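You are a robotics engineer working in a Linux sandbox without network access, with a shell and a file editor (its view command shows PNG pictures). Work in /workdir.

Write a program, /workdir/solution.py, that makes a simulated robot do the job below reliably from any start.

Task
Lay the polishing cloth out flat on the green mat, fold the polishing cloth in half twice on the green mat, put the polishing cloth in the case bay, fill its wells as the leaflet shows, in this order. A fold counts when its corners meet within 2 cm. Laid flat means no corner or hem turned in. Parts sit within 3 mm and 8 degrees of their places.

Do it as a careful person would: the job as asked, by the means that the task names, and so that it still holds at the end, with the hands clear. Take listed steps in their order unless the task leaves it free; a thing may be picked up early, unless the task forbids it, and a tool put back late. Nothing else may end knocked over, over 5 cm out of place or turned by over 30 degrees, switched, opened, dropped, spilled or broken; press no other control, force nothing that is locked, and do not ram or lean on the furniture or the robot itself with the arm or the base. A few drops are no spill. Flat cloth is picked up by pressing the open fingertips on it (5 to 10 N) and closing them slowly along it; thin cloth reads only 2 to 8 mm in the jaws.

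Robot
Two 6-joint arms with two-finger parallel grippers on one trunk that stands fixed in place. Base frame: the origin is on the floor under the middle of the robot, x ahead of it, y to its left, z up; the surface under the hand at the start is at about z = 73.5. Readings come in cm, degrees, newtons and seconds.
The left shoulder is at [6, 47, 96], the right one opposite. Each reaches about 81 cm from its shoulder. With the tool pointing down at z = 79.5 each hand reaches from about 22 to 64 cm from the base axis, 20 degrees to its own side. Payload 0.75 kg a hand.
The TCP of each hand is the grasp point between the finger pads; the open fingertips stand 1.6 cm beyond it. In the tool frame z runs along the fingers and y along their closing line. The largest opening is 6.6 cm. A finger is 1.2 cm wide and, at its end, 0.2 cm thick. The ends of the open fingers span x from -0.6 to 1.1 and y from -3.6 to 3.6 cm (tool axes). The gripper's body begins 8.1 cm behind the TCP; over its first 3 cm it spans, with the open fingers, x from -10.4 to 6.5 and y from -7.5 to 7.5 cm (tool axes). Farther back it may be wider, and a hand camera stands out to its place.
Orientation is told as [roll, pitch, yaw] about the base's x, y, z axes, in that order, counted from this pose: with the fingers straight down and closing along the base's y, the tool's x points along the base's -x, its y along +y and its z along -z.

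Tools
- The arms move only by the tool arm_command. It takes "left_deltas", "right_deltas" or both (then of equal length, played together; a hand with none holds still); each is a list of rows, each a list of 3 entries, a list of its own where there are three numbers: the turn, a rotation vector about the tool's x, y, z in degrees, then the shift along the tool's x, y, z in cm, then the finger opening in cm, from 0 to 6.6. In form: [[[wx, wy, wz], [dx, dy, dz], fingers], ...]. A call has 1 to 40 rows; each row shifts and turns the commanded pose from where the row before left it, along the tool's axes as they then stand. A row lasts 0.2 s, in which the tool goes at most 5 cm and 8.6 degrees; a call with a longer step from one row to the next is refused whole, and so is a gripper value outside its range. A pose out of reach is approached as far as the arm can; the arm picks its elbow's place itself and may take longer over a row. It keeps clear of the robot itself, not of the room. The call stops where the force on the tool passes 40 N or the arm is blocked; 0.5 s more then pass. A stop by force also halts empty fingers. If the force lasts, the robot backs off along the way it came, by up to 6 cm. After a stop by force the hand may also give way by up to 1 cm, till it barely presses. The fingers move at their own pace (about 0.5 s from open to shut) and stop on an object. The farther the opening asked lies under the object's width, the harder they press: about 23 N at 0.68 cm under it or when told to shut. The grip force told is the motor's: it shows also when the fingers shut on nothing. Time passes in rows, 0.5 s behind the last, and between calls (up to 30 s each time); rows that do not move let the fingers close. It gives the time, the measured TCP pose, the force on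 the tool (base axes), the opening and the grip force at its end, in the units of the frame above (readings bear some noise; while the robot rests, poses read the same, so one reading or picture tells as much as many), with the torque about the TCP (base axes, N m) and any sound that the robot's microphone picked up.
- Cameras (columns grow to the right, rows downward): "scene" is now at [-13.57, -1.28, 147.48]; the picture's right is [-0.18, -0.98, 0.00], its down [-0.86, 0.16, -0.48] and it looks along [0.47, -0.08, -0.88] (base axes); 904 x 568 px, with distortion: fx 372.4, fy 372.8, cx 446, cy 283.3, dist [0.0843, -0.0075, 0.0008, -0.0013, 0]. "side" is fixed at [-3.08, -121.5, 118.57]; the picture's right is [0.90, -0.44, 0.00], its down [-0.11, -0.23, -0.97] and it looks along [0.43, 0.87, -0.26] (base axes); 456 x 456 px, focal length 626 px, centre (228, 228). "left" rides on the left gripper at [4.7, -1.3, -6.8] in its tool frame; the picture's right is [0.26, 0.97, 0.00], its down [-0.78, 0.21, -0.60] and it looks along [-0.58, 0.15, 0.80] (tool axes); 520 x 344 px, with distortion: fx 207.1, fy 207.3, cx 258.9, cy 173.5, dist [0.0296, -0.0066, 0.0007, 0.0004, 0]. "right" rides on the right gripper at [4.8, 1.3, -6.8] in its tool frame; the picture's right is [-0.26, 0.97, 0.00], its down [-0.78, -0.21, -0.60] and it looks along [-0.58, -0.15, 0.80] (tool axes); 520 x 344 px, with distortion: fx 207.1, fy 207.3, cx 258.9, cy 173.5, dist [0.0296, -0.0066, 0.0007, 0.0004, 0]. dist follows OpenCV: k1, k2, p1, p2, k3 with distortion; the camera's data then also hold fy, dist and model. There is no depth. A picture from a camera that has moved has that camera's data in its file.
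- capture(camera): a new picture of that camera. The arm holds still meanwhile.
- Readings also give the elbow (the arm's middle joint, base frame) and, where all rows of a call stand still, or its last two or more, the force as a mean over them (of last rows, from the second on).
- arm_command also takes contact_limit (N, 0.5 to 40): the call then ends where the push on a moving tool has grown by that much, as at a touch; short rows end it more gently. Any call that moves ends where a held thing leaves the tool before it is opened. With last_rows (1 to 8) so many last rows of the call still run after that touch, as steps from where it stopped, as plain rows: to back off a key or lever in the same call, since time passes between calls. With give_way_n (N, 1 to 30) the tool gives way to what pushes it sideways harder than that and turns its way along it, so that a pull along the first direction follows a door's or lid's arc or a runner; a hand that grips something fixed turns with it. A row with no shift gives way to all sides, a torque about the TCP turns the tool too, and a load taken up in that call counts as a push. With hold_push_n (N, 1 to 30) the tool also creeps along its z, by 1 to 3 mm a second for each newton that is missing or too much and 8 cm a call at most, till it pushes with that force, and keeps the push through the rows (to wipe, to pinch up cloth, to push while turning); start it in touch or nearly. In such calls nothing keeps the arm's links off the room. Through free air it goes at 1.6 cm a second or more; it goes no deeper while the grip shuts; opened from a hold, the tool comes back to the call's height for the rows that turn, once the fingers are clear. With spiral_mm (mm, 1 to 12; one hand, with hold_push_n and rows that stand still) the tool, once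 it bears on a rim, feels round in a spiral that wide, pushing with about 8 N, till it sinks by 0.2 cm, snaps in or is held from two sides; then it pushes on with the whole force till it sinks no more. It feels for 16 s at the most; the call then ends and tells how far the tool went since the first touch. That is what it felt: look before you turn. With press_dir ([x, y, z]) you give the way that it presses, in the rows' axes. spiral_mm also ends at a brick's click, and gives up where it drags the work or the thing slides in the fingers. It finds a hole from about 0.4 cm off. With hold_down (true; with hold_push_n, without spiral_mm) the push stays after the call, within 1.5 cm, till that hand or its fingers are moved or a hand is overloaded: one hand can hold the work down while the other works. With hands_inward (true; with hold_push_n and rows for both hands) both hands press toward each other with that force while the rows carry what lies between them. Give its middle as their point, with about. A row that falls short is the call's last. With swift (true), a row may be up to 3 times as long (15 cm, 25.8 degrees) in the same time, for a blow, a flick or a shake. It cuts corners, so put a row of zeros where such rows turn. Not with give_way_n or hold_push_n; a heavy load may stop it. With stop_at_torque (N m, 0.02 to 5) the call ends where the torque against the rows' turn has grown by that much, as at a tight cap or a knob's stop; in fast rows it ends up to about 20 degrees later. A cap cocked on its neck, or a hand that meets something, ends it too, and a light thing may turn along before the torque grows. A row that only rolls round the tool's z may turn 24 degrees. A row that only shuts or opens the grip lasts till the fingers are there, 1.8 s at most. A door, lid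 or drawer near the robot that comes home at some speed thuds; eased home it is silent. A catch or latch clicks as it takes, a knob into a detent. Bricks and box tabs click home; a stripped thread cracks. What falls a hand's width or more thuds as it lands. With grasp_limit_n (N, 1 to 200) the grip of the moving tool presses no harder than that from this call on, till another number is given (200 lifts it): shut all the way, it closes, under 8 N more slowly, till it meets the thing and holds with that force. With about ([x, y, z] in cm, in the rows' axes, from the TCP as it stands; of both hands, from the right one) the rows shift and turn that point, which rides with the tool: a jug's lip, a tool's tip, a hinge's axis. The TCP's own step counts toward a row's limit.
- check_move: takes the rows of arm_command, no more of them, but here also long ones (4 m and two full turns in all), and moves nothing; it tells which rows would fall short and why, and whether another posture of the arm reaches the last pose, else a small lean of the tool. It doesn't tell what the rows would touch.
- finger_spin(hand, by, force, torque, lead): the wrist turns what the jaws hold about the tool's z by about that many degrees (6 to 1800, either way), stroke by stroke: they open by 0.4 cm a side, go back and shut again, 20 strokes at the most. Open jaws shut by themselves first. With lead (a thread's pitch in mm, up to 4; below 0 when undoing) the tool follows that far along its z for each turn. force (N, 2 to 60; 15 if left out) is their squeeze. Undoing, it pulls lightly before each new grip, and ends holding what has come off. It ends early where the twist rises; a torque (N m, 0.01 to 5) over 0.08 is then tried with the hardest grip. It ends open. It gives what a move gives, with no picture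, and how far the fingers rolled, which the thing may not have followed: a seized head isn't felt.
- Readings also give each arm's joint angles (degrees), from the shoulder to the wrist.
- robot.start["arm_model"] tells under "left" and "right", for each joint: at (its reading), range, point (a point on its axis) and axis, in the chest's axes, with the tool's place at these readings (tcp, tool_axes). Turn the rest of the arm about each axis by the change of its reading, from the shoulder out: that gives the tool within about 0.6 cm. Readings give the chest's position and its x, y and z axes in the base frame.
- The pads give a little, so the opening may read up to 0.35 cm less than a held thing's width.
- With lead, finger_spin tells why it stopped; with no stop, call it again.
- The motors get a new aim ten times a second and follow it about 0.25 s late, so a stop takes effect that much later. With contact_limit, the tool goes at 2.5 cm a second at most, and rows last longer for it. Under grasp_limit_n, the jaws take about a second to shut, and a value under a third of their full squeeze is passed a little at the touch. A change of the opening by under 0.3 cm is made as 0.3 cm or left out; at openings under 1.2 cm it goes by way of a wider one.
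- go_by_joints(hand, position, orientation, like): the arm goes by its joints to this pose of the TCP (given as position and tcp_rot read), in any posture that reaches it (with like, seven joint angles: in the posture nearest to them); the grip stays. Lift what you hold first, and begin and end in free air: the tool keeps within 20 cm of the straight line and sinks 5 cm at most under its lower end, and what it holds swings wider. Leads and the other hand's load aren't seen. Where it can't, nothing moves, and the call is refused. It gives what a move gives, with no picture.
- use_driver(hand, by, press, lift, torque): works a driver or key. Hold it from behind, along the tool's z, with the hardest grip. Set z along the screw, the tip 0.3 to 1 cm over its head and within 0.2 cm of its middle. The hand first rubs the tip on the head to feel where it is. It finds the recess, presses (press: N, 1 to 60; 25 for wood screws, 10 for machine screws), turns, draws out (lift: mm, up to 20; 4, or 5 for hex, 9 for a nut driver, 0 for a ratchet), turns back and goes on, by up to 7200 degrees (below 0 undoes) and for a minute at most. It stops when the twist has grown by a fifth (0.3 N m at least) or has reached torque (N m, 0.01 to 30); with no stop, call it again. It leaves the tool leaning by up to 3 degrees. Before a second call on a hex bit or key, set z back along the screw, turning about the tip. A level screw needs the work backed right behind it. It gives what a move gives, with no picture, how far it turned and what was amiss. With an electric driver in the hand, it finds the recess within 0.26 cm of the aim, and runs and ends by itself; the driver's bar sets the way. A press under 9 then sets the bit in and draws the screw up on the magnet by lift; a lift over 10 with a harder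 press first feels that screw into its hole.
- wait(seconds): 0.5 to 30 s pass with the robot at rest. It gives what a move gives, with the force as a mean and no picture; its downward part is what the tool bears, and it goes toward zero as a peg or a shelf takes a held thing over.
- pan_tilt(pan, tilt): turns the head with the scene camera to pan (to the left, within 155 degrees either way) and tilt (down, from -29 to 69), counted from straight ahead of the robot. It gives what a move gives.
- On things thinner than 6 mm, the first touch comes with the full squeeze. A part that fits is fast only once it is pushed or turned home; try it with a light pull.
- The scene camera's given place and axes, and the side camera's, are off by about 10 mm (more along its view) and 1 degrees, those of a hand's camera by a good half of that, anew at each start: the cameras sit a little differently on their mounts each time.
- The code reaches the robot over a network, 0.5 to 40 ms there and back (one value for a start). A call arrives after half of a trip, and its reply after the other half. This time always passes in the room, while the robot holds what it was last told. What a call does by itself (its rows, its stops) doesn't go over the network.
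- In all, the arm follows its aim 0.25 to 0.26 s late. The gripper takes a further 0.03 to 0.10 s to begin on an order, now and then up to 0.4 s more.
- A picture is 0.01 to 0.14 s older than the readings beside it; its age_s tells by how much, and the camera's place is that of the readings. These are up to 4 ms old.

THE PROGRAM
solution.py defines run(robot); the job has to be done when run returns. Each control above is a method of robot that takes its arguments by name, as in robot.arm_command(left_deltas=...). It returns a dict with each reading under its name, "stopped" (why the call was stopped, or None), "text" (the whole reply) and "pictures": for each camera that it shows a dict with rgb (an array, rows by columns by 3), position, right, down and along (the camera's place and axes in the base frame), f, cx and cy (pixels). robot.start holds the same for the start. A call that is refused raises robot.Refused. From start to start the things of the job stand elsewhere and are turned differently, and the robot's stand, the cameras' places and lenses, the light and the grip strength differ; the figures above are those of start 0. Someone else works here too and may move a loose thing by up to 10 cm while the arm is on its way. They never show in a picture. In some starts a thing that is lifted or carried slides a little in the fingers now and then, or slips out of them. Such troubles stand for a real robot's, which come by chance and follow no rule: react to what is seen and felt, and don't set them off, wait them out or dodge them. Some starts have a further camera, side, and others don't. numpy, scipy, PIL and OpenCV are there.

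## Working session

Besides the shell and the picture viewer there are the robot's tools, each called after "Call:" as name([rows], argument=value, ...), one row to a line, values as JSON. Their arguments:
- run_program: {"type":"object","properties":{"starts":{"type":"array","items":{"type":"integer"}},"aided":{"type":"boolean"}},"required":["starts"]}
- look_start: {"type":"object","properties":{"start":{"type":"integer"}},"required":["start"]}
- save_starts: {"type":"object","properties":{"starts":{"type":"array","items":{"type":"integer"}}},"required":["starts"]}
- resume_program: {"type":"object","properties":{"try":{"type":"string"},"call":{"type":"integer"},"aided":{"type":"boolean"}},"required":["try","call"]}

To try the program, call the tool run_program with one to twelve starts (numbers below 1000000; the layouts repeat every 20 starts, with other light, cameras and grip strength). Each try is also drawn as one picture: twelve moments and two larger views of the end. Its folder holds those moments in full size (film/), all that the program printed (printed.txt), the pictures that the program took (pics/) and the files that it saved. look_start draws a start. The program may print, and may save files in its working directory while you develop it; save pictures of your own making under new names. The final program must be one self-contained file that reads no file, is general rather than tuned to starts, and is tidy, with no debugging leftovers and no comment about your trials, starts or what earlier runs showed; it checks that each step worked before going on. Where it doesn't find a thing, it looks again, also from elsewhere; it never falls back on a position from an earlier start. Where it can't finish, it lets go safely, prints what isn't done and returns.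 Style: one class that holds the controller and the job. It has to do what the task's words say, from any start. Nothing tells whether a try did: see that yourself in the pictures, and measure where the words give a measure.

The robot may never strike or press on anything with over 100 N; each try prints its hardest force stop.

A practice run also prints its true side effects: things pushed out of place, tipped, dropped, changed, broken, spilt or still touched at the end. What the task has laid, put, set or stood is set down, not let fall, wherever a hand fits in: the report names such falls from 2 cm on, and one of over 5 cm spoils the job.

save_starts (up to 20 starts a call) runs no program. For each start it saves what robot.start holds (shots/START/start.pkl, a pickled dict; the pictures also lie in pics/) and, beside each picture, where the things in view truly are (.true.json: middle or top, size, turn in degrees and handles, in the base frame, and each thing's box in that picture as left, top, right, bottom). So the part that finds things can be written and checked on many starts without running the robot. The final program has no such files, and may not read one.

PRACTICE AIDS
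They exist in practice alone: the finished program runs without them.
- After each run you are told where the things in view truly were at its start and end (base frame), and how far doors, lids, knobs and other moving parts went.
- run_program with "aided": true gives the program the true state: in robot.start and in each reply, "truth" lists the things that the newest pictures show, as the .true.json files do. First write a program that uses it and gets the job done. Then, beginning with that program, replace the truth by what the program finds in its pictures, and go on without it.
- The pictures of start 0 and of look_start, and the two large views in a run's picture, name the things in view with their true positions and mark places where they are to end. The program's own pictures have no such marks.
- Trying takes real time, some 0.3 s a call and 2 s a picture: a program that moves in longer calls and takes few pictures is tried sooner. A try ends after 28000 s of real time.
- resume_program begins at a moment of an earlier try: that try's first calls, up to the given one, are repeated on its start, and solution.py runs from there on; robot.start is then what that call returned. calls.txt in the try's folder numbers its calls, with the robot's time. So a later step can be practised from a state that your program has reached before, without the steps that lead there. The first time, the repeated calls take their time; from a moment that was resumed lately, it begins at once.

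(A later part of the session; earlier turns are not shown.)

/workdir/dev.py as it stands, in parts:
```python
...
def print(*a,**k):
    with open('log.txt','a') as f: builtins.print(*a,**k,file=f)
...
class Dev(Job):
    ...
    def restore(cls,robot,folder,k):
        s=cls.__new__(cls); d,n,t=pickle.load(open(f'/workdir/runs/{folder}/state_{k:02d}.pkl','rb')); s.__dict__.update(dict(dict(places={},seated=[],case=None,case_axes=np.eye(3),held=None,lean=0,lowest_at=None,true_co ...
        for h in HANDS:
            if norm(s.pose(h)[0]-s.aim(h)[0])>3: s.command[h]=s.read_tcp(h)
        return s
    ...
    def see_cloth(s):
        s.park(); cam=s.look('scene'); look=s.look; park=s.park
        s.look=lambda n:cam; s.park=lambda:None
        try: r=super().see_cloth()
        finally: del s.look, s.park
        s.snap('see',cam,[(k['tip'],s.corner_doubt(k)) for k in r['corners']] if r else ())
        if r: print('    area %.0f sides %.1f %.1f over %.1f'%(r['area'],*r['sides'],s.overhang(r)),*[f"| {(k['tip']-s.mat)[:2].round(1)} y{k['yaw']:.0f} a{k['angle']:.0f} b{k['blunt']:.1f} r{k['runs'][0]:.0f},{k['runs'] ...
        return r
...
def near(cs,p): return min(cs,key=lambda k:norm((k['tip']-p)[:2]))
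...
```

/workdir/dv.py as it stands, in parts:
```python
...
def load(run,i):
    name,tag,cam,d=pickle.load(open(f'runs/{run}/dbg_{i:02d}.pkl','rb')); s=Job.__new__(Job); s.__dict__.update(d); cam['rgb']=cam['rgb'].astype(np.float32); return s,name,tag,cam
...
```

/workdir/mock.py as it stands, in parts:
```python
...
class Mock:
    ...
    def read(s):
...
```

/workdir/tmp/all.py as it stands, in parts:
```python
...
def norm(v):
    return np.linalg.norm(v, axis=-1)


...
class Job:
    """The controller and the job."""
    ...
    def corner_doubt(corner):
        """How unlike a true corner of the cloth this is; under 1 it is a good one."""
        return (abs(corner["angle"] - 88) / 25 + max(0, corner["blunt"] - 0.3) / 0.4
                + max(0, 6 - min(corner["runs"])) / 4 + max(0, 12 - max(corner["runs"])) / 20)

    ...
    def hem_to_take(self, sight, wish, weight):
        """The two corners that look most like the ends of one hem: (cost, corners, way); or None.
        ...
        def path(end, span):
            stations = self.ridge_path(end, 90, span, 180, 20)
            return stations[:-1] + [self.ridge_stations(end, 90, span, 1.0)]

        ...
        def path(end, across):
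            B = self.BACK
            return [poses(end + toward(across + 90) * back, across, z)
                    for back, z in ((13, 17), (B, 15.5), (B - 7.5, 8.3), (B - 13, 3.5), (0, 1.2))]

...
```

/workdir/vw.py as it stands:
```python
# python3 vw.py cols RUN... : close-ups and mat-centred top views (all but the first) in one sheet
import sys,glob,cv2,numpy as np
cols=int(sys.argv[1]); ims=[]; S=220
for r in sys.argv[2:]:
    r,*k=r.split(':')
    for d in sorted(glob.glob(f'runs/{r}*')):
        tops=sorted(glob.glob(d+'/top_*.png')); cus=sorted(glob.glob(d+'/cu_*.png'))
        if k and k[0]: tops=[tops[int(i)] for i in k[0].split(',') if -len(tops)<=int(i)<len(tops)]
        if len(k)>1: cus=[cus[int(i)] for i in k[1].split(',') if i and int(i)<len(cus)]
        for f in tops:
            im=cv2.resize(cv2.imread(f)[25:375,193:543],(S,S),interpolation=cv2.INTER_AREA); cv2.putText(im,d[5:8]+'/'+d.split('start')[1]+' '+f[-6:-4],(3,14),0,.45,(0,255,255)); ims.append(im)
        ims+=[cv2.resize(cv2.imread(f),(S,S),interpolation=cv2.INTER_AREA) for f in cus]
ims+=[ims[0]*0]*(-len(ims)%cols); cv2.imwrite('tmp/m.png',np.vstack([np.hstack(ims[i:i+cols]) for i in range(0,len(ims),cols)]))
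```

View /workdir/tmp/m.png

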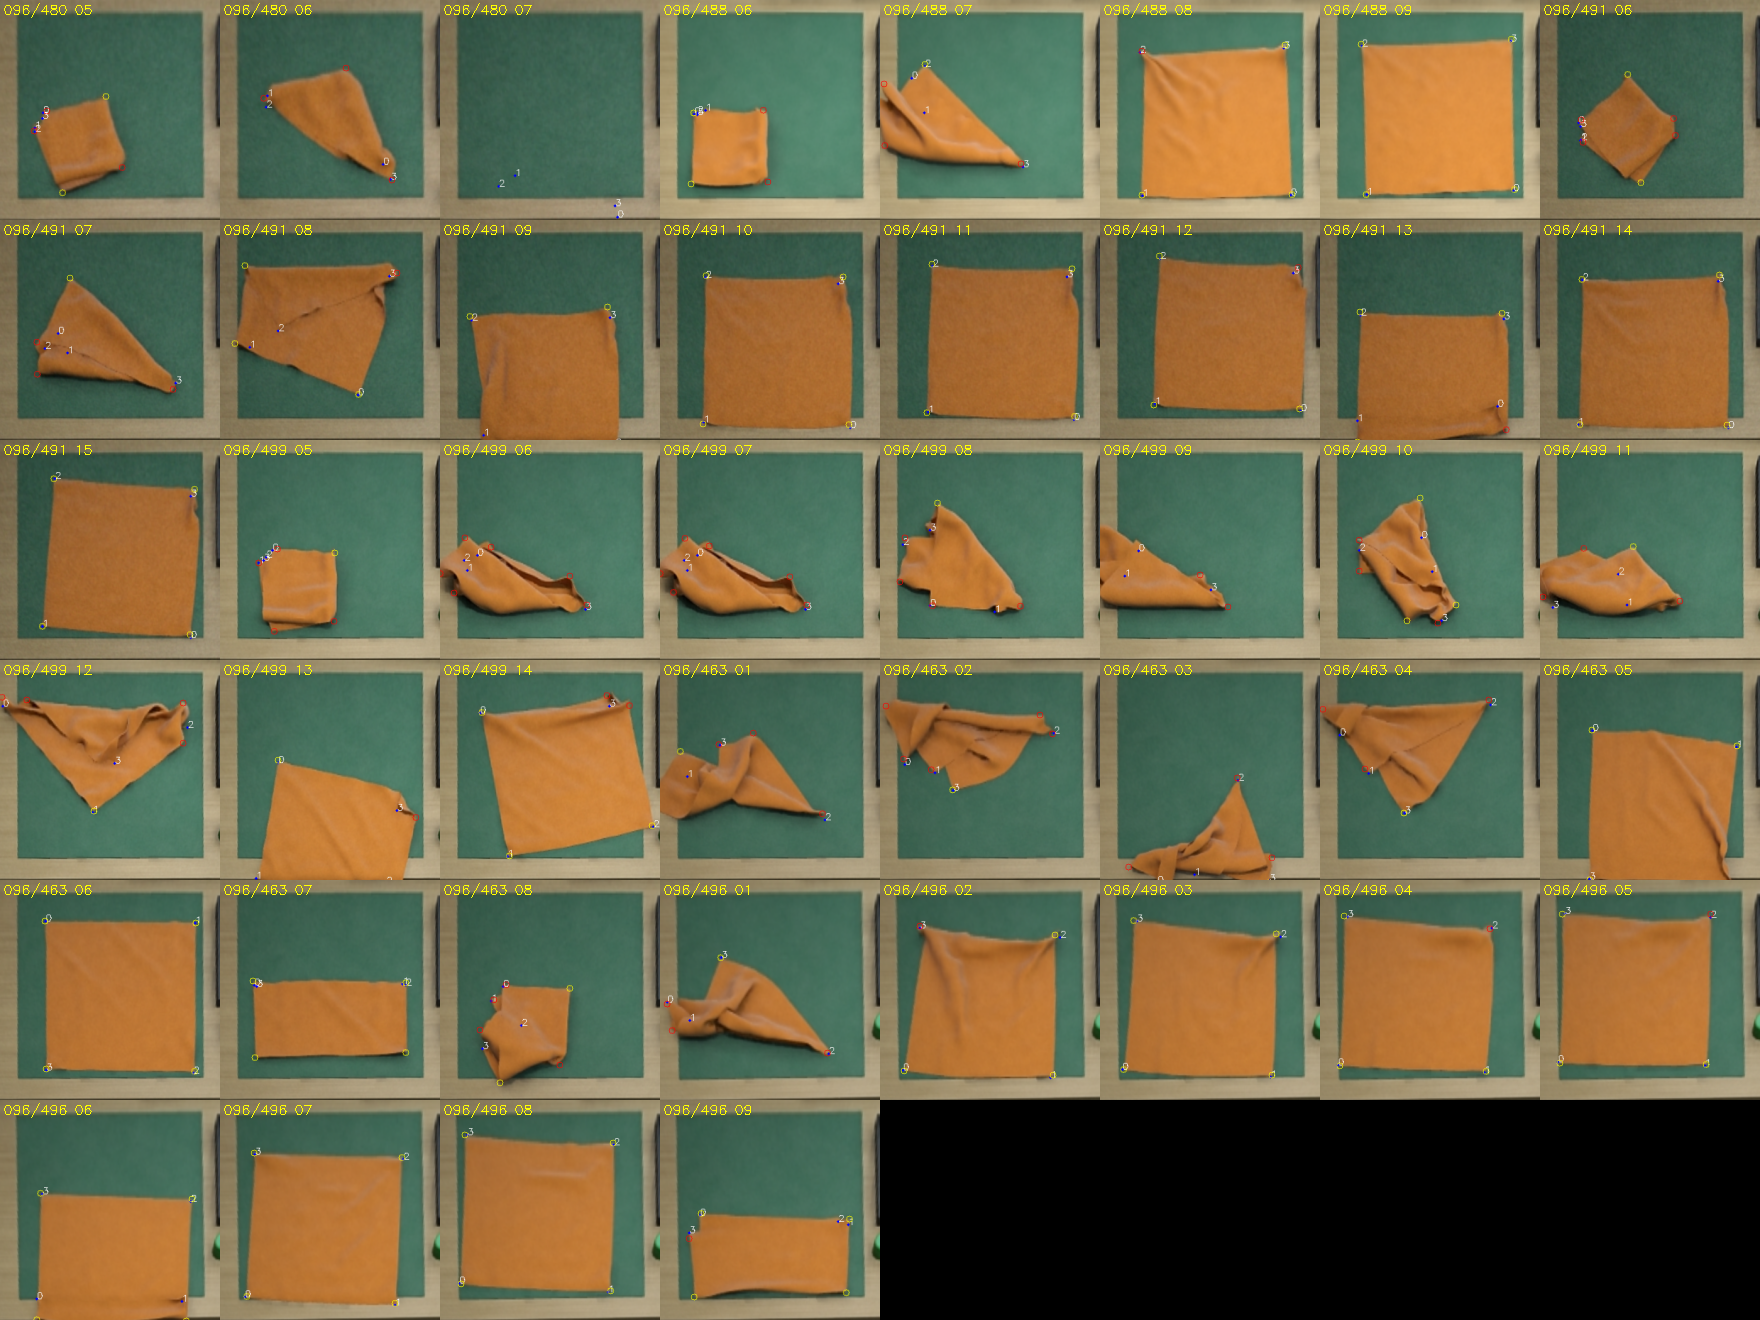

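```bash
cd /workdir && for r in 096_start464 096_start480 096_start491 096_start488 095_start442 095_start449 096_start463; do echo == $r; grep -A9 "R far" runs/$r/log.txt | grep -v "^\[[0-9]*\] slid" | cut -c1-330; grep -B2 "R far" runs/$r/log.txt | grep edge; done
```

```text
== 096_start464
[150] R far left scene [-2.87  2.96  0.1 ] [-17.69   2.58   0.1 ] seen [array([-2.96,  3.  ,  0.1 ]), array([-17.61,   2.61,   0.1 ])] t=198.9
[163] R slid [-1.57 -0.05  0.  ] t=209.9
[167] R hem [-3.35  2.99  0.1 ] fold [-17.87   2.6    0.1 ] width 14.53 t=214.1
[176] miss [array([-0.05, -0.01]), array([-0.26,  0.2 ])] t=220.9
[177] miss [array([-0.05,  0.01]), array([0.02, 0.14])] t=223.3
[177] down off [array([ 0.05, -0.01,  0.15]), array([-0.02, -0.14,  0.06])] t=223.3 | l at [-3.4  3.7  0.3] lag [-0.5  0.3 -1. ] yaw 2 lean 7 F [-3.6, 4.8, 9.2] op 4.62 gf 0.8 | r at [-17.1   3.2   0.4] lag [-0.6  0.2 -1.1] yaw 2 lean 31 F [-7.1, -17.6, 17.1] op 3.71 gf 0.3
[181] pinch t=226.6 | l at [-3.6  3.5  2.4] lag [0.2 0.2 0.4] yaw 2 lean 5 F [-10.2, 10.7, -0.7] op 0.2 gf 23.5 | r at [-17.    2.7   1.3] lag [-0.1  0.6  1.6] yaw 2 lean 30 F [-0.1, -1.4, -6.3] op 0.2 gf 32.9
[181] apart 3.1 t=226.6 | l at [-3.6  3.5  2.4] lag [0.2 0.2 0.4] yaw 2 lean 5 F [-10.2, 10.7, -0.7] op 0.2 gf 23.5 | r at [-17.    2.7   1.3] lag [-0.1  0.6  1.6] yaw 2 lean 30 F [-0.1, -1.4, -6.3] op 0.2 gf 32.9
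[181] R square at [-8.97  2.13  0.  ] 0 cost 4 t=226.6
[149] edge 30.09 t=198.9
[150] edge 30.30 t=198.9
== 096_start480
[127] R far left scene [-3.13  0.15  0.1 ] [-17.97  -0.56   0.1 ] seen [array([-3.15,  0.18,  0.1 ]), array([-17.87,  -0.48,   0.1 ])] t=170.8
[142] R slid [-2.3  -0.45 -0.01] t=183.5
[146] R hem [-3.53  0.16  0.1 ] fold [-18.02  -0.49   0.1 ] width 14.50 t=187.8
[155] miss [array([-0.1 , -0.01]), array([-0.04,  0.  ])] t=194.8
[155] down off [array([0.1 , 0.01, 0.1 ]), array([ 0.04, -0.  ,  0.2 ])] t=194.8 | l at [-3.6  0.9  0.2] lag [-0.1  0.5 -1. ] yaw 3 lean 1 F [-3.4, 2.9, 8.3] op 4.62 gf 0.9 | r at [-17.2   0.2   0.5] lag [ 0.1 -0.3 -1.5] yaw 2 lean 26 F [-6.8, -15.2, 13.9] op 3.73 gf 0.2
[159] pinch t=198.7 | l at [-3.9  1.   1.9] lag [ 0.2 -0.2  0.8] yaw 3 lean 1 F [-5.3, 5.6, -0.7] op 0.17 gf 33.2 | r at [-17.2  -0.4   1.5] lag [-0.1  0.7  1.5] yaw 3 lean 26 F [0.8, 0.6, -5.2] op 0.23 gf 4.7
[159] apart 3.2 t=198.7 | l at [-3.9  1.   1.9] lag [ 0.2 -0.2  0.8] yaw 3 lean 1 F [-5.3, 5.6, -0.7] op 0.17 gf 33.2 | r at [-17.2  -0.4   1.5] lag [-0.1  0.7  1.5] yaw 3 lean 26 F [0.8, 0.6, -5.2] op 0.23 gf 4.7
[159] R square at [-6.   -0.04  0.  ] 15 cost 5 t=198.7
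[165] laid t=209.2 | l at [0.7 1.6 0.6] lag [-0.1  0.2  0.6] yaw 15 lean 6 F [16.2, -12.9, -2.9] op 0.17 gf 33.1 | r at [-12.5  -2.1   0.9] lag [0.1 0.4 1.2] yaw 14 lean 26 F [1.5, 4.2, -5.6] op 0.23 gf 5.0
[126] edge 30.01 t=170.8
[127] edge 30.27 t=170.8
== 096_start491
[146] R far left scene [-2.82 -2.57  0.1 ] [-17.71  -3.58   0.1 ] seen [array([-2.88, -2.61,  0.1 ]), array([-17.57,  -3.48,   0.1 ])] t=190.9
[161] R slid [-1.68 -0.16 -0.01] t=203.1
[165] R hem [-3.21 -2.63  0.1 ] fold [-17.88  -3.5    0.1 ] width 14.70 t=207.3
[174] miss [array([-0.17, -0.11]), array([0.1 , 0.04])] t=214.3
[175] miss [array([-0.07, -0.23]), array([0.1 , 0.02])] t=216.6
[176] down off [array([-0.15,  0.17,  0.07]), array([-0.08, -0.01,  0.16])] t=218.9 | l at [-3.5 -1.8  0.2] lag [-0.4 -0.2 -1.6] yaw 4 lean 0 F [-10.4, 10.4, 14.9] op 4.62 gf 1.6 | r at [-17.2  -2.8   0.5] lag [-0.5 -0.1 -0.9] yaw 4 lean 26 F [-5.5, -14.0, 10.5] op 3.82 gf 1.0
[180] pinch t=222.6 | l at [-3.8 -1.6  1.3] lag [ 0.4 -0.4  1.4] yaw 3 lean 2 F [-0.1, -1.1, -4.9] op 0.15 gf 32.7 | r at [-17.1  -3.4   1. ] lag [0.  0.7 1.9] yaw 4 lean 26 F [-0.7, -1.1, -5.9] op 0.73 gf 22.0
[180] apart 3.4 t=222.6 | l at [-3.8 -1.6  1.3] lag [ 0.4 -0.4  1.4] yaw 3 lean 2 F [-0.1, -1.1, -4.9] op 0.15 gf 32.7 | r at [-17.1  -3.4   1. ] lag [0.  0.7 1.9] yaw 4 lean 26 F [-0.7, -1.1, -5.9] op 0.73 gf 22.0
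[180] R square at [-1.5 -0.   0. ] 45 cost 5 t=222.6
[145] edge 30.10 t=190.9
[146] edge 30.16 t=190.9
== 096_start488
[143] R far left scene [-0.54  3.45  0.1 ] [-14.65   2.91   0.1 ] seen [array([-0.38,  3.49,  0.1 ]), array([-14.86,   3.08,   0.1 ])] t=187.2
[158] R slid [-2.05 -0.44  0.02] t=199.6
[162] R hem [-1.12  3.46  0.1 ] fold [-15.78   3.04   0.1 ] width 14.67 t=203.9
[171] miss [array([-0.  ,  0.08]), array([-0.1 ,  0.15])] t=210.9
[171] down off [array([ 0.  , -0.08,  0.12]), array([ 0.1 , -0.15,  0.19])] t=210.9 | l at [-1.2  3.7  0.2] lag [-0.2  0.3 -1. ] yaw 1 lean 2 F [-9.3, 9.3, 9.5] op 4.61 gf 1.0 | r at [-14.9   3.2   0.5] lag [-0.3 -0.  -0.8] yaw 2 lean 26 F [-4.5, -11.6, 11.8] op 3.74 gf 0.1
[175] pinch t=214.7 | l at [-1.5  4.   2. ] lag [ 0.3 -0.2  0.7] yaw 1 lean 1 F [-5.2, 6.6, -1.1] op 0.76 gf 18.8 | r at [-14.9   2.9   1.4] lag [-0.1  0.5  1.5] yaw 2 lean 26 F [2.0, 8.7, -5.7] op 0.22 gf 7.0
[175] apart 3.3 t=214.7 | l at [-1.5  4.   2. ] lag [ 0.3 -0.2  0.7] yaw 1 lean 1 F [-5.2, 6.6, -1.1] op 0.76 gf 18.8 | r at [-14.9   2.9   1.4] lag [-0.1  0.5  1.5] yaw 2 lean 26 F [2.0, 8.7, -5.7] op 0.22 gf 7.0
[175] R square at [-9.  2.  0.] 0 cost 3 t=214.7
[183] laid t=226.7 | l at [-2.1  1.8  1.2] lag [ 0.1  0.3 -0.3] yaw -1 lean 0 F [-2.5, 1.4, 1.7] op 0.22 gf 4.6 | r at [-15.8   1.7   1. ] lag [-0.4  0.5  1.3] yaw -1 lean 26 F [2.1, 5.8, -5.9] op 0.22 gf 6.6
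--
[304] R far left scene [-0.83  2.83  0.1 ] [-15.37   2.7    0.1 ] seen [array([-0.99,  2.59,  0.1 ]), array([-15.13,   2.66,   0.1 ])] t=399.5
[319] R slid [-1.55  0.03  0.01] t=411.9
[323] R hem [-1.45  2.59  0.1 ] fold [-15.93   2.65   0.1 ] width 14.48 t=416.1
[333] miss [array([-0.05,  0.12]), array([-0.19,  0.05])] t=424.0
[333] down off [array([ 0.05, -0.12,  0.16]), array([ 0.19, -0.05,  0.23])] t=424.0 | l at [-1.5  2.8  0.3] lag [-0.3  0.2 -1.3] yaw -0 lean 2 F [-7.9, 7.5, 12.1] op 4.64 gf 0.8 | r at [-14.9   2.9   0.5] lag [-0.2 -0.  -0.9] yaw -0 lean 26 F [-6.6, -12.0, 12.3] op 3.74 gf 0.0
[337] pinch t=427.7 | l at [-1.9  3.3  1.7] lag [ 0.4 -0.4  1. ] yaw -0 lean 1 F [-5.4, 4.6, -2.7] op 0.25 gf 3.3 | r at [-15.    2.6   1.5] lag [-0.1  0.3  1.4] yaw 0 lean 26 F [3.9, 13.1, -6.6] op 0.76 gf 16.6
[337] apart 3.2 t=427.7 | l at [-1.9  3.3  1.7] lag [ 0.4 -0.4  1. ] yaw -0 lean 1 F [-5.4, 4.6, -2.7] op 0.25 gf 3.3 | r at [-15.    2.6   1.5] lag [-0.1  0.3  1.4] yaw 0 lean 26 F [3.9, 13.1, -6.6] op 0.76 gf 16.6
[337] R square at [-9.  2.  0.] 0 cost 3 t=427.7
[345] laid t=439.3 | l at [-2.2  1.7  1.2] lag [ 0.3  0.3 -0.1] yaw -1 lean 0 F [-5.5, 4.9, 2.8] op 0.25 gf 3.3 | r at [-15.8   1.9   1.4] lag [-0.  -0.8 -0.8] yaw -1 lean 26 F [-2.7, -5.9, 6.4] op 0.36 gf 7.5
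[142] edge 30.03 t=187.2
[143] edge 30.19 t=187.2
[303] edge 30.63 t=399.5
[304] edge 30.39 t=399.5
== 095_start442
[126] R far left scene [-0.23 -1.56  0.1 ] [-15.36  -1.93   0.1 ] seen [array([-0.43, -1.56,  0.1 ]), array([-15.14,  -1.88,   0.1 ])] t=167.4
[141] R slid [-1.49  0.05 -0.04] t=180.0
[145] R hem [-0.66 -1.56  0.1 ] fold [-15.17  -1.88   0.1 ] width 14.51 t=184.1
[153] miss [array([ 0.04, -0.04]), array([-0.03, -0.12])] t=190.3
[153] down off [array([-0.04,  0.04,  0.03]), array([0.03, 0.12, 0.1 ])] t=190.3 | l at [-0.8 -1.5  0.1] lag [-0.2 -0.1 -1.6] yaw 1 lean 1 F [-8.7, 10.7, 18.5] op 4.51 gf 0.0 | r at [-14.3  -1.7   0.4] lag [-0.5  0.1 -1.1] yaw 1 lean 27 F [-6.3, -17.0, 13.0] op 3.7 gf 0.1
[157] pinch t=194.3 | l at [-1.1 -1.7  1.7] lag [0.3 0.1 1. ] yaw 1 lean 1 F [8.6, -9.0, -4.9] op 0.22 gf 13.5 | r at [-14.6  -2.1   1.5] lag [0.2 0.2 1.4] yaw 2 lean 26 F [4.3, 17.6, -4.8] op 0.22 gf 33.1
[157] apart 3.2 t=194.3 | l at [-1.1 -1.7  1.7] lag [0.3 0.1 1. ] yaw 1 lean 1 F [8.6, -9.0, -4.9] op 0.22 gf 13.5 | r at [-14.6  -2.1   1.5] lag [0.2 0.2 1.4] yaw 2 lean 26 F [4.3, 17.6, -4.8] op 0.22 gf 33.1
[157] R square at [-3.09 -3.93  0.  ] 15 cost 3 t=194.3
[165] laid t=207.2 | l at [ 3.6 -2.3  1.2] lag [ 0.1  0.1 -0.1] yaw 15 lean 0 F [-6.5, 5.8, 2.1] op 0.22 gf 13.7 | r at [-9.7 -5.7  1.1] lag [ 1.1 -1.1  0.3] yaw 15 lean 26 F [2.4, 15.1, -1.8] op 0.22 gf 33.3
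[125] edge 30.04 t=167.4
[126] edge 30.32 t=167.4
== 095_start449
[204] R far left scene [0.9 2.5 0.1] [-14.33   1.89   0.1 ] seen [array([0.74, 2.44, 0.1 ]), array([-14.08,   1.81,   0.1 ])] t=254.0
[219] R slid [-1.5   0.02  0.01] t=266.8
[223] R hem [0.47 2.43 0.1 ] fold [-14.15   1.81   0.1 ] width 14.64 t=270.9
[231] miss [array([-0.06, -0.25]), array([-0.01,  0.13])] t=277.1
[232] miss [array([ 0.16, -0.14]), array([-0.03,  0.1 ])] t=279.4
[233] down off [array([ 0.03, -0.1 , -0.01]), array([ 0.08, -0.07,  0.17])] t=281.8 | l at [0.4 2.7 0.1] lag [-0.1 -0.1 -1.4] yaw 3 lean 1 F [-16.3, 17.0, 15.8] op 4.5 gf 0.0 | r at [-13.3   2.2   0.5] lag [-0.3 -0.2 -0.9] yaw 3 lean 26 F [-5.9, -14.7, 11.3] op 3.72 gf 0.0
[237] pinch t=285.4 | l at [-0.1  2.8  1.7] lag [0.4 0.  1. ] yaw 2 lean 1 F [13.8, -13.5, -5.1] op 0.22 gf 11.0 | r at [-13.3   1.8   1.2] lag [-0.1  0.5  1.7] yaw 3 lean 26 F [1.3, 4.1, -5.3] op 0.28 gf 8.6
[237] apart 3.3 t=285.4 | l at [-0.1  2.8  1.7] lag [0.4 0.  1. ] yaw 2 lean 1 F [13.8, -13.5, -5.1] op 0.22 gf 11.0 | r at [-13.3   1.8   1.2] lag [-0.1  0.5  1.7] yaw 3 lean 26 F [1.3, 4.1, -5.3] op 0.28 gf 8.6
[237] R square at [-3.    0.02  0.  ] 15 cost 3 t=285.4
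[203] edge 30.11 t=254.0
[204] edge 30.28 t=254.0
== 096_start463
[239] R far left scene [0.65 0.11 0.1 ] [-13.93  -0.08   0.1 ] seen [array([0.62, 0.21, 0.1 ]), array([-14.  ,  -0.09,   0.1 ])] t=317.4
[253] R slid [-1.49  0.07  0.01] t=328.9
[257] R hem [0.18 0.21 0.1 ] fold [-14.45  -0.1    0.1 ] width 14.63 t=333.0
[265] miss [array([-0.13,  0.05]), array([-0.06, -0.3 ])] t=339.2
[266] miss [array([-0.13,  0.04]), array([-0.05,  0.22])] t=341.6
[267] down off [array([ 0.14, -0.04,  0.19]), array([ 0.08, -0.18,  0.11])] t=343.9 | l at [0.2 0.9 0.3] lag [-0.5  0.3 -0.8] yaw 2 lean 2 F [2.1, -0.6, 4.3] op 4.6 gf 0.0 | r at [-13.6   0.4   0.4] lag [-0.2 -0.2 -1.1] yaw 1 lean 27 F [-7.5, -17.4, 15.4] op 3.86 gf 2.9
[271] pinch t=347.7 | l at [-0.2  1.   2. ] lag [ 0.3 -0.1  0.7] yaw 1 lean 1 F [-5.7, 5.8, -2.5] op 0.16 gf 32.9 | r at [-13.6   0.1   1.2] lag [-0.1  0.6  1.7] yaw 1 lean 26 F [1.6, 6.2, -7.0] op 0.78 gf 17.1
[271] apart 3.3 t=347.7 | l at [-0.2  1.   2. ] lag [ 0.3 -0.1  0.7] yaw 1 lean 1 F [-5.7, 5.8, -2.5] op 0.16 gf 32.9 | r at [-13.6   0.1   1.2] lag [-0.1  0.6  1.7] yaw 1 lean 26 F [1.6, 6.2, -7.0] op 0.78 gf 17.1
[271] R square at [-7.49 -2.03  0.  ] 0 cost 3 t=347.7
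[238] edge 30.62 t=317.4
[239] edge 30.49 t=317.4
```

```bash
cd /workdir && cat tmp/t3.py; cat src/90_job.py; grep -h "flat?" runs/096_start496/log.txt | cut -c1-200; grep -B12 "R fold_once" runs/096_start496/log.txt | cut -c1-260; grep -h "flat?" runs/096_start4{63,64,67,80,82,88,91,99}/log.txt | awk '$4>835' | cut -c1-200
```

```text
# what lay_flat would decide on saved sights
import sys; sys.path.insert(0,'/workdir')
from dev import *
from builtins import print
import time
class R: start=pickle.load(open('/workdir/shots/0/start.pkl','rb')); Refused=Exception
for d in sorted(glob.glob('runs/%s*'%sys.argv[1])):
  for k in map(int,sys.argv[2].split(',')):
    s=Dev.restore(R,d[5:],k); s.line=None; s.layered=False; s.trace=lambda *a:None; s.reading=dict(s.reading)
    cam=pickle.load(open(f'{d}/snap_{k:02d}.pkl','rb'))[1]; cam['rgb']=cam['rgb'].astype(np.float32); s.look=lambda n:cam; s.park=lambda:None
    sight=Job.see_cloth(s); hem=s.hem_to_take(sight,-1,2); t=time.time()
    paths=[s.laying_path(29.5,w) for w in (-1,1)]
    print(d[5:],k,hem and (round(hem[0],1),[(c['tip']-s.mat)[:2].round().tolist() for c in hem[1].values()],hem[2]),'A end',paths[0] and round(paths[0][-1]['left'][0][0]-s.mat[0],1),'B',paths[1] and [round(p['left'][0][0]-s.mat[0],1) for p in paths[1][1::2]+paths[1][4:5]],'%.1fs'%(time.time()-t))

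    # ---------------------------------------------------------------- the job

    def is_strip(self, sight):
        return 410 < sight["area"] < 485 and sight["sides"][0] < 16.7 and 27.5 < sight["sides"][1] < 31.8

    def is_square(self, sight):
        return 185 < sight["area"] < 255 and sight["sides"][1] < 17.5

    def cloth_in_bay(self):
        if not self.survey():
            return False
        bay = self.in_case(*BAY[:2], FLOOR_Z)
        outline = self.cloth_outline(self.look("scene"), bay, FLOOR_Z + 0.6)
        if outline is None:
            return False
        local = (outline[0] - bay) @ self.case_axes
        area = cv2.contourArea(local[:, :2].astype(np.float32))
        self.trace("in bay: area %.0f from %s to %s" % (area, local.min(0)[:2], local.max(0)[:2]), [])
        return area > 120 and np.abs(local[:, :2]).max() < 10.6

    def do_cloth(self):
        """Lay the cloth flat, fold it twice and stow it; a step that fails is tried again, or all from the start."""
        steps = ((self.is_flat, self.fold_once), (self.is_strip, self.fold_again), (self.is_square, self.stow_cloth))
        for _ in range(3):
            stage, sight = 0, self.lay_flat()
            if sight is None:
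                return False
            for _ in range(8):
                finished = steps[stage][1](sight)
                self.put_down()
                if stage == 2 and self.cloth_in_bay():
                    return True
                sight = self.see_cloth()
                if sight and finished and stage < 2 and steps[stage + 1][0](sight):
                    stage += 1
                elif not (sight and steps[stage][0](sight)):
                    break
        return False

    def fill_well(self, name):
        for _ in range(4):
            if self.survey() and name in self.places and self.take_part(name) and self.insert_part(name):
                self.seated.append(name)
                return True
            if self.held:
                return False
        return False

    def work(self):
        self.park()
        if not (self.calibrate_head() and all(map(self.calibrate_arm, HANDS)) and self.survey()):
            return
        if not self.do_cloth():
            return
        for name in PARTS:
            if not self.fill_well(name):
                return
[19] flat? area 244 hems [21.6 15.8 20.8 16.7] angles [90. 67. 78. 90.] blunt [4.  1.  0.4 4. ] over 16.9 t=28.2
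[39] flat? area 294 hems [33.  15.5 31.2 16. ] angles [ 90. 121.  27.  90.] blunt [4.  0.2 2.3 4. ] over 2.0 t=54.3
[70] flat? area 783 hems [27.  28.8 29.6 27.9] angles [49. 91. 98. 68.] blunt [1.  0.3 0.3 0.1] over -0.0 t=100.6
[93] flat? area 836 hems [28.5 29.8 29.5 28.1] angles [88. 92. 93. 76.] blunt [0.4 0.2 0.4 0.1] over -0.4 t=127.8
[117] flat? area 858 hems [29.1 29.7 29.  28.3] angles [ 88.  91.  94. 100.] blunt [0.5 0.3 0.3 0.1] over -0.4 t=157.3
[145] flat? area 859 hems [29.4 29.7 29.2 29.9] angles [93. 87. 96. 71.] blunt [0.4 0.4 0.2 0.7] over -0.4 t=188.3
[180] flat? area 750 hems [30.1 25.1 29.7 24.3] angles [90. 98. 87. 85.] blunt [0.4 0.2 0.2 0.5] over 5.4 t=231.6
[214] flat? area 861 hems [29.3 28.6 29.6 28.9] angles [88. 97. 95. 92.] blunt [0.2 0.1 0.1 0.3] over 1.4 t=283.4
[236] flat? area 875 hems [29.6 29.6 29.7 29.4] angles [84. 98. 90. 90.] blunt [0.5 0.2 0.3 0.4] over -0.6 t=310.5
[239] edge 29.46 t=314.2
[248] miss [array([-0.02,  0.01]), array([-0.18,  0.19])] t=321.9
[248] down off [array([ 0.02, -0.01,  0.02]), array([ 0.18, -0.19,  0.23])] t=321.9 | l at [-1.1 15.9  0.1] lag [-0.3  0.8 -1.3] yaw -106 lean 0 F [-4.7, 1.6, 14.3] op 4.81 gf 1.8 | r at [ -2.2 -11.5   0.4] lag [-0.8  0.2 -1.1] yaw 74 lean 6 F [-15.6, -16.1, 1
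  [250] STOP stopped in row 5 (left hand): the held thing left the tool; the commanded pose is now the measured one
[251] pinch t=326.1 | l at [-1.7 16.2  1.4] lag [0. 0. 0.] yaw -106 lean 2 F [0.8, -0.5, -0.4] op 0.0 gf 25.5 | r at [ -2.9 -11.6   1. ] lag [ 0. -0. -0.] yaw 74 lean 4 F [0.8, 0.7, 0.4] op 0.27 gf 7.9
[260] miss [array([-0.2,  0. ])] t=332.9
[260] down off [array([ 0.2 , -0.  ,  0.04])] t=332.9 | l at [-0.9 15.9  0.1] lag [-0.2 -0.1 -1.2] yaw -106 lean 0 F [-7.2, 4.4, 13.6] op 4.83 gf 1.5
[263] pinch t=336.6 | l at [-1.2 15.8  2. ] lag [0.1 0.1 0.7] yaw -106 lean 0 F [11.1, -6.7, -5.5] op 0.22 gf 33.4
[263] strip at [-16.6   0.    0. ] cost 13 t=336.6
[270] laid t=347.4 | l at [-16.5  13.8   1.4] lag [-0.1  0.1 -0.4] yaw -90 lean 1 F [-6.4, 5.8, 2.6] op 0.22 gf 33.0 | r at [-16.5 -13.8   1.5] lag [-0.1 -0.1 -0.5] yaw 90 lean 1 F [-7.3, -9.6, 3.2] op 0.27 gf 7.4
[274] SNAP 9 see t=353.7 [[-2.1, 14.0, 0.5], [-3.9, -15.6, 0.9], [-3.3, -13.6, 0.8], [-5.5, 16.1, 0.1]] top 75.1 open 0.54
    area 467 sides 16.6 31.7 over -0.5 | [ -2.9 -15.8] y130 a93 b0.3 r30,16 d0.2 | [-18.3  15.1] y-41 a89 b0.4 r32,14 d0.2 | [-17.5 -15.1] y44 a95 b0.5 r16,32 d0.8 | [-1.7 13.7] y-142 a100 b0.2 r4,32 d1.0
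R fold_once True strip? True a467
[210] flat? area 879 hems [30.  29.4 29.5 29.6] angles [88. 90. 88. 94.] blunt [0.4 0.2 0.3 0.2] over -1.2 t=281.5
[94] flat? area 863 hems [29.7 30.2 29.7 29.4] angles [85. 91. 97. 52.] blunt [0.5 0.2 0.2 0.4] over -1.7 t=130.8
[120] flat? area 875 hems [29.9 30.2 29.4 28.8] angles [83. 93. 96. 87.] blunt [0.6 0.2 0.2 0.1] over -1.2 t=160.2
[185] flat? area 855 hems [29.4 29.3 29.7 28.3] angles [84. 95. 91. 85.] blunt [0.5 0.3 0.3 0.1] over -0.6 t=239.9
[209] flat? area 875 hems [29.8 29.7 29.4 29.5] angles [86. 96. 90. 89.] blunt [0.5 0.2 0.3 0.4] over -0.6 t=269.0
[98] flat? area 869 hems [29.6 29.8 29.3 29.7] angles [83. 93. 95. 86.] blunt [0.5 0.3 0.4 0.2] over -1.4 t=133.1
[150] flat? area 838 hems [30.  28.1 27.2 29.3] angles [ 84. 109.  92.  84.] blunt [0.3 0.3 0.2 0.4] over -0.6 t=210.7
[172] flat? area 857 hems [29.6 28.7 28.  29.2] angles [ 82. 113.  95.  91.] blunt [0.3 0.2 0.1 0.2] over -1.8 t=235.9
[195] flat? area 865 hems [29.6 29.4 29.4 28.9] angles [75. 96. 95. 98.] blunt [0.4 0.3 0.2 0. ] over -1.4 t=261.8
[88] flat? area 848 hems [28.8 29.9 29.5 28.5] angles [84. 86. 98. 84.] blunt [0.4 0.4 0.2 0.1] over -2.1 t=118.7
[115] flat? area 864 hems [29.7 29.7 29.2 29.4] angles [89. 88. 97. 87.] blunt [0.4 0.3 0.3 0.1] over -1.3 t=147.5
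[253] flat? area 840 hems [28.6 28.7 30.  29.8] angles [62. 93. 86. 78.] blunt [0.1 0.3 0.4 0.2] over 0.0 t=338.9
[275] flat? area 879 hems [29.9 29.9 29.5 29.9] angles [82. 94. 90. 90.] blunt [0.4 0.3 0.4 0.3] over -0.6 t=362.1
[91] flat? area 861 hems [29.6 30.  29.3 28.8] angles [80. 90. 94. 71.] blunt [0.5 0.2 0.3 0.3] over -0.6 t=125.1
[116] flat? area 871 hems [29.8 30.1 29.1 28.7] angles [82. 90. 95. 94.] blunt [0.4 0.3 0.3 0.1] over -1.0 t=153.2
[341] flat? area 858 hems [27.3 29.5 29.  29.4] angles [ 89.  95. 103. 107.] blunt [0.4 0.6 0.  0.1] over 2.0 t=447.2
[365] flat? area 863 hems [27.9 29.6 29.4 29.4] angles [84. 94. 98. 94.] blunt [0.4 0.6 0.2 0.4] over 0.3 t=473.6
[392] flat? area 848 hems [27.7 29.6 29.1 28.1] angles [ 81.  97.  99. 114.] blunt [0.6 0.5 0.1 0.2] over 0.6 t=503.7
[457] flat? area 856 hems [27.3 28.8 29.2 29.9] angles [ 87.  96.  99. 102.] blunt [0.2 0.2 0.  0.2] over 2.0 t=588.7
[484] flat? area 867 hems [28.2 29.5 29.4 28.9] angles [ 89.  93.  98. 104.] blunt [0.4 0.2 0.1 0.3] over -0.5 t=619.9
[93] flat? area 867 hems [29.7 30.1 29.  29.4] angles [77. 90. 98. 92.] blunt [0.7 0.2 0.3 0.2] over -0.9 t=126.8
```

```bash
cd /workdir && cat > tmp/t4.py <<'E'
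# hem choice after the first drag, against the truth
import sys; sys.path.insert(0,'/workdir')
from dev import *
from builtins import print
class R: start=pickle.load(open('/workdir/shots/0/start.pkl','rb')); Refused=Exception
ims=[]
for d in sorted(glob.glob('runs/0[89]*')):
    try:
        log=open(d+'/log.txt').read()
        if 'SNAP 1 see' not in log or 'dragged' not in log.split('SNAP 1 see')[0] or 'head [' not in log: continue
        s=Dev.restore(R,d[5:],1)
    except Exception as e: continue
    s.line=None; s.layered=False; s.trace=lambda *a:None; s.tried=getattr(s,'tried',[])
    tag,cam,_,_,c,_=pickle.load(open(f'{d}/snap_01.pkl','rb')); cam['rgb']=cam['rgb'].astype(np.float32); s.look=lambda n:cam; s.park=lambda:None
    if c is None: continue
    try:
        sight=Job.see_cloth(s); hem=s.hem_to_take(sight,-1,2)
    except Exception as e: print(d,'err',e); continue
    def which(p): e=norm((c-p)[:,:2]); return '%d(%.1f)'%(e.argmin(),e.min())
    k3=near(sight['corners'],c[3])
    print(d[5:],'L%d'%(int(d.split('start')[1])%20),hem and (round(float(hem[0]),1),[which(k['tip']) for k in hem[1].values()],int(hem[2])),'| c3 seen off %.1f doubt %.1f d23 %.1f'%(norm((k3['tip']-c[3])[:2]),s.corner_doubt(k3),norm(c[2]-c[3])),'area %.0f'%sight['area'])
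E
python3 tmp/t4.py | sort -k2,2V
```

```text
080_start200 L0 (1.7, ['3(0.2)', '2(1.1)'], -1) | c3 seen off 0.2 doubt 0.4 d23 29.2 area 352
081_start240 L0 (1.7, ['3(0.3)', '2(0.8)'], -1) | c3 seen off 0.3 doubt 0.5 d23 29.0 area 343
093_start400 L0 (2.1, ['3(0.3)', '2(1.3)'], -1) | c3 seen off 0.3 doubt 0.4 d23 28.3 area 341
095_start440 L0 (1.7, ['3(0.5)', '2(0.8)'], -1) | c3 seen off 0.5 doubt 0.4 d23 29.1 area 330
096_start480 L0 (1.9, ['3(0.4)', '2(1.0)'], -1) | c3 seen off 0.4 doubt 0.7 d23 29.3 area 341
080_start201 L1 (2.8, ['3(0.3)', '2(1.3)'], -1) | c3 seen off 0.3 doubt 0.6 d23 28.6 area 361
093_start421 L1 (2.2, ['3(0.3)', '2(1.1)'], -1) | c3 seen off 0.3 doubt 0.5 d23 29.0 area 358
095_start441 L1 (2.1, ['3(0.5)', '2(1.0)'], -1) | c3 seen off 0.5 doubt 0.5 d23 29.1 area 368
096_start461 L1 (2.0, ['3(0.4)', '2(1.1)'], -1) | c3 seen off 0.4 doubt 0.5 d23 28.7 area 380
080_start202 L2 (1.4, ['3(0.8)', '2(0.4)'], -1) | c3 seen off 0.8 doubt 0.1 d23 28.9 area 435
093_start402 L2 (1.6, ['3(0.8)', '2(0.5)'], -1) | c3 seen off 0.8 doubt 0.4 d23 29.2 area 433
095_start442 L2 (1.5, ['3(0.9)', '2(0.6)'], -1) | c3 seen off 0.9 doubt 0.2 d23 29.3 area 433
096_start482 L2 (1.3, ['3(0.5)', '2(1.1)'], -1) | c3 seen off 0.5 doubt 0.1 d23 29.2 area 420
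093_start423 L3 (4.3, ['0(0.1)', '3(7.2)'], -1) | c3 seen off 0.1 doubt 1.6 d23 25.4 area 309
095_start443 L3 (6.1, ['3(0.5)', '2(0.7)'], -1) | c3 seen off 0.5 doubt 1.1 d23 26.6 area 322
096_start463 L3 (6.0, ['3(7.1)', '2(0.9)'], -1) | c3 seen off 0.1 doubt 1.4 d23 25.7 area 314
093_start404 L4 (3.7, ['3(0.4)', '2(0.9)'], -1) | c3 seen off 0.4 doubt 0.3 d23 27.7 area 324
095_start444 L4 (3.6, ['3(0.5)', '2(1.0)'], -1) | c3 seen off 0.5 doubt 0.1 d23 27.7 area 310
096_start464 L4 (3.6, ['3(0.6)', '2(0.6)'], -1) | c3 seen off 0.6 doubt 0.4 d23 27.9 area 314
093_start425 L5 (4.0, ['3(4.3)', '2(0.9)'], -1) | c3 seen off 4.3 doubt 0.8 d23 27.2 area 397
095_start445 L5 (3.8, ['3(4.4)', '2(1.0)'], -1) | c3 seen off 4.4 doubt 0.6 d23 27.2 area 393
096_start465 L5 (3.0, ['3(4.9)', '2(1.6)'], -1) | c3 seen off 4.9 doubt 0.6 d23 26.7 area 440
080_start206 L6 None | c3 seen off 4.9 doubt 1.0 d23 7.5 area 242
081_start286 L6 (2.7, ['3(0.4)', '2(0.4)'], -1) | c3 seen off 0.4 doubt 0.3 d23 28.6 area 307
093_start406 L6 (2.8, ['3(0.3)', '2(0.3)'], -1) | c3 seen off 0.3 doubt 0.3 d23 28.5 area 298
080_start207 L7 (3.7, ['3(0.4)', '2(1.6)'], -1) | c3 seen off 0.4 doubt 0.6 d23 26.2 area 274
093_start427 L7 (3.7, ['3(0.3)', '2(0.8)'], -1) | c3 seen off 0.3 doubt 0.6 d23 26.4 area 262
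095_start447 L7 (3.4, ['3(0.2)', '2(0.2)'], -1) | c3 seen off 0.2 doubt 0.7 d23 26.4 area 251
096_start467 L7 (4.2, ['3(0.3)', '2(1.2)'], -1) | c3 seen off 0.3 doubt 0.9 d23 27.6 area 252
080_start208 L8 (2.0, ['3(0.2)', '2(0.6)'], -1) | c3 seen off 0.2 doubt 0.2 d23 28.7 area 347
081_start328 L8 (1.9, ['3(0.5)', '2(1.1)'], -1) | c3 seen off 0.5 doubt 0.1 d23 28.7 area 310
093_start408 L8 (2.0, ['3(0.3)', '2(0.3)'], -1) | c3 seen off 0.3 doubt 0.3 d23 28.5 area 357
095_start448 L8 (1.8, ['3(0.3)', '2(1.1)'], -1) | c3 seen off 0.3 doubt 0.2 d23 29.0 area 295
096_start488 L8 (2.2, ['3(0.3)', '2(0.8)'], -1) | c3 seen off 0.3 doubt 0.3 d23 28.0 area 345
080_start209 L9 (1.6, ['3(0.8)', '2(0.7)'], -1) | c3 seen off 0.8 doubt 0.3 d23 29.4 area 437
095_start449 L9 (1.3, ['3(0.6)', '2(0.8)'], -1) | c3 seen off 0.6 doubt 0.2 d23 29.1 area 446
081_start370 L10 (3.7, ['3(0.3)', '2(0.6)'], -1) | c3 seen off 0.3 doubt 0.6 d23 27.8 area 330
093_start430 L10 (3.9, ['3(0.3)', '2(1.0)'], -1) | c3 seen off 0.3 doubt 0.5 d23 27.6 area 341
080_start211 L11 (2.7, ['3(0.4)', '2(0.2)'], -1) | c3 seen off 0.4 doubt 0.2 d23 27.1 area 309
096_start491 L11 (1.9, ['3(0.3)', '2(1.1)'], -1) | c3 seen off 0.3 doubt 0.1 d23 28.4 area 319
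095_start452 L12 (3.1, ['3(0.2)', '2(1.3)'], -1) | c3 seen off 0.2 doubt 0.5 d23 28.4 area 284
093_start414 L14 (4.0, ['3(0.6)', '2(1.1)'], -1) | c3 seen off 0.6 doubt 0.4 d23 26.4 area 317
095_start454 L14 (4.4, ['3(0.6)', '2(0.6)'], -1) | c3 seen off 0.6 doubt 0.4 d23 26.2 area 312
096_start474 L14 (4.5, ['1(5.7)', '2(0.7)'], -1) | c3 seen off 0.4 doubt 0.4 d23 26.0 area 319
096_start496 L16 (3.0, ['3(0.2)', '2(0.3)'], -1) | c3 seen off 0.2 doubt 0.4 d23 28.7 area 293
093_start438 L18 (3.0, ['3(0.4)', '2(0.6)'], -1) | c3 seen off 0.4 doubt 0.4 d23 28.6 area 297
095_start458 L18 (3.4, ['3(0.3)', '2(0.7)'], -1) | c3 seen off 0.3 doubt 0.6 d23 28.0 area 282
096_start499 L19 (1.5, ['3(0.2)', '2(1.1)'], -1) | c3 seen off 0.2 doubt 0.3 d23 29.1 area 372
```

```bash
cd /workdir && grep -H "R square along\|R bay" runs/09[0-4]*/log.txt runs/08[7-9]*/log.txt | cut -c6-170; grep -H "SPREAD" runs/06[0-9]*/log.txt | cut -c6-120 | tail -20; python3 vw.py 6 096_start464:6,7 096_start467:9,10 096_start482:9,10 096_start488:11,12 096_start496:10,11 >/dev/null; python3 - <<'E'
import cv2,glob,numpy as np
ims=[]
for r in ('096_start464','096_start467','096_start482','096_start488','096_start496','067_start0'):
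    f=sorted(glob.glob(f'/workdir/runs/{r}/top_*.png'))[-1]; ims.append(cv2.resize(cv2.imread(f)[20:400,400:720],None,fx=1.5,fy=1.5))
cv2.imwrite('/workdir/tmp/m.png',np.vstack([np.hstack(ims[:3]),np.hstack(ims[3:])]))
E
```

```text
090_start240/log.txt:R square along [-0.4 -1.   4.1 -2.7] out [  7.2 -13.2   3.2   2.8] z [0.1 0.1 1.6 2.6] SPREAD 20.45 #7
091_start391/log.txt:R square along [ 0.5 -0.  -0.9  0.4] out [ 0.1 -0.4  1.  -0.7] z [0.6 0.4 0.4 1.1] SPREAD 2.22 #7
092_start240/log.txt:R square along [-0.   0.4 -0.1 -0.2] out [ 0.3 -0.4  0.6 -0.5] z [0.5 0.3 0.1 1.1] SPREAD 1.50 #7
093_start400/log.txt:R square along [ 1.3  0.8 -3.5  1.4] out [ 0.3 -0.   1.3 -1.6] z [0.2 0.1 0.1 0.5] SPREAD 5.74 #6
093_start400/log.txt:R bay True [5.2 6.6] z [0.3 0.1 0.1 0.7] top 2.5 SPREAD 4.54 t=279
093_start402/log.txt:R square along [ 0.3  0.3  0.3 -0.9] out [ 0.3 -0.5 -0.5  0.8] z [0.5 0.3 0.1 1. ] SPREAD 2.01 #5
093_start402/log.txt:R bay True [5.2 6.4] z [0.5 0.3 0.1 1. ] top 2.6 SPREAD 1.70 t=256
093_start404/log.txt:R square along [ 0.4 -0.3  0.2 -0.2] out [ 0.1 -0.1 -0.6  0.5] z [1.  0.1 0.1 1.7] SPREAD 1.98 #16
093_start404/log.txt:R bay True [5.7 6.7] z [0.8 0.1 0.1 1.5] top 2.1 SPREAD 1.49 t=633
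093_start406/log.txt:R square along [ 0.6 -0.1 -0.1 -0.4] out [ 0.4 -0.5 -0.3  0.4] z [0.4 0.2 0.1 0.5] SPREAD 1.10 #6
093_start406/log.txt:R bay True [4.1 6.7] z [0.2 0.1 0.1 0.6] top 2.0 SPREAD 2.79 t=289
093_start408/log.txt:R square along [ 0.4 -0.5  0.2 -0.1] out [ 0.8 -0.8 -1.4  1.5] z [0.1 0.2 0.1 0.4] SPREAD 2.93 #6
093_start408/log.txt:R bay True [6.8 4.9] z [0.2 0.3 0.1 0.6] top 2.7 SPREAD 1.79 t=270
093_start414/log.txt:R square along [  2.4   3.9   7.3 -13.6] out [-0.1 -2.7  0.3  2.5] z [ 2.3  1.1  0.4 -0.1] SPREAD 21.00 #10
093_start430/log.txt:R square along [ 0.   0.1  0.1 -0.2] out [ 0.4 -0.3 -0.6  0.5] z [1.  0.2 0.1 0.9] SPREAD 1.39 #10
093_start430/log.txt:R bay True [4.2 6.5] z [1.1 0.3 0.1 1.2] top 2.2 SPREAD 1.27 t=439
093_start438/log.txt:R square along [-0.   0.7 -0.  -0.7] out [ 0.2 -0.2 -0.4  0.5] z [0.3 0.3 0.1 0.4] SPREAD 1.57 #12
093_start438/log.txt:R bay True [6.  6.4] z [0.3 0.3 0.1 0.5] top 1.8 SPREAD 1.41 t=549
087_start391/log.txt:R square along [ -1.3 -10.3   5.5   6.1] out [ 3.6 -0.3 -1.8 -1.5] z [0.6 0.1 1.1 1.7] SPREAD 16.53 #6
088_start240/log.txt:R square along [-0.2 -0.   0.1  0.2] out [ 14.6 -14.  -14.1  13.5] z [0.1 0.1 0.6 0.7] SPREAD 28.72 #6
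089_start391/log.txt:R square along [-3.4 -7.3  4.   6.8] out [ 2.4 -1.7 -1.9  1.2] z [0.1 0.1 0.1 0.5] SPREAD 14.37 #7
060_start0/log.txt:SPREAD 3d 1.76 2d 1.61
060_start0/log.txt:SPREAD 3d 2.34 2d 2.26
061_start0/log.txt:SPREAD 3d 11.11 2d 11.11
062_start0/log.txt:SPREAD 3d 8.42 2d 8.42
063_start0/log.txt:SPREAD 3d 2.53 2d 2.53
064_start0/log.txt:SPREAD 3d 14.04 2d 13.62
065_start0/log.txt:SPREAD 3d 2.56 2d 2.20
066_start0/log.txt:SPREAD 3d 1.42 2d 1.08
067_start0/log.txt:SPREAD 3d 1.68 2d 1.66
067_start0/log.txt:SPREAD 3d 1.50 2d 1.50
```

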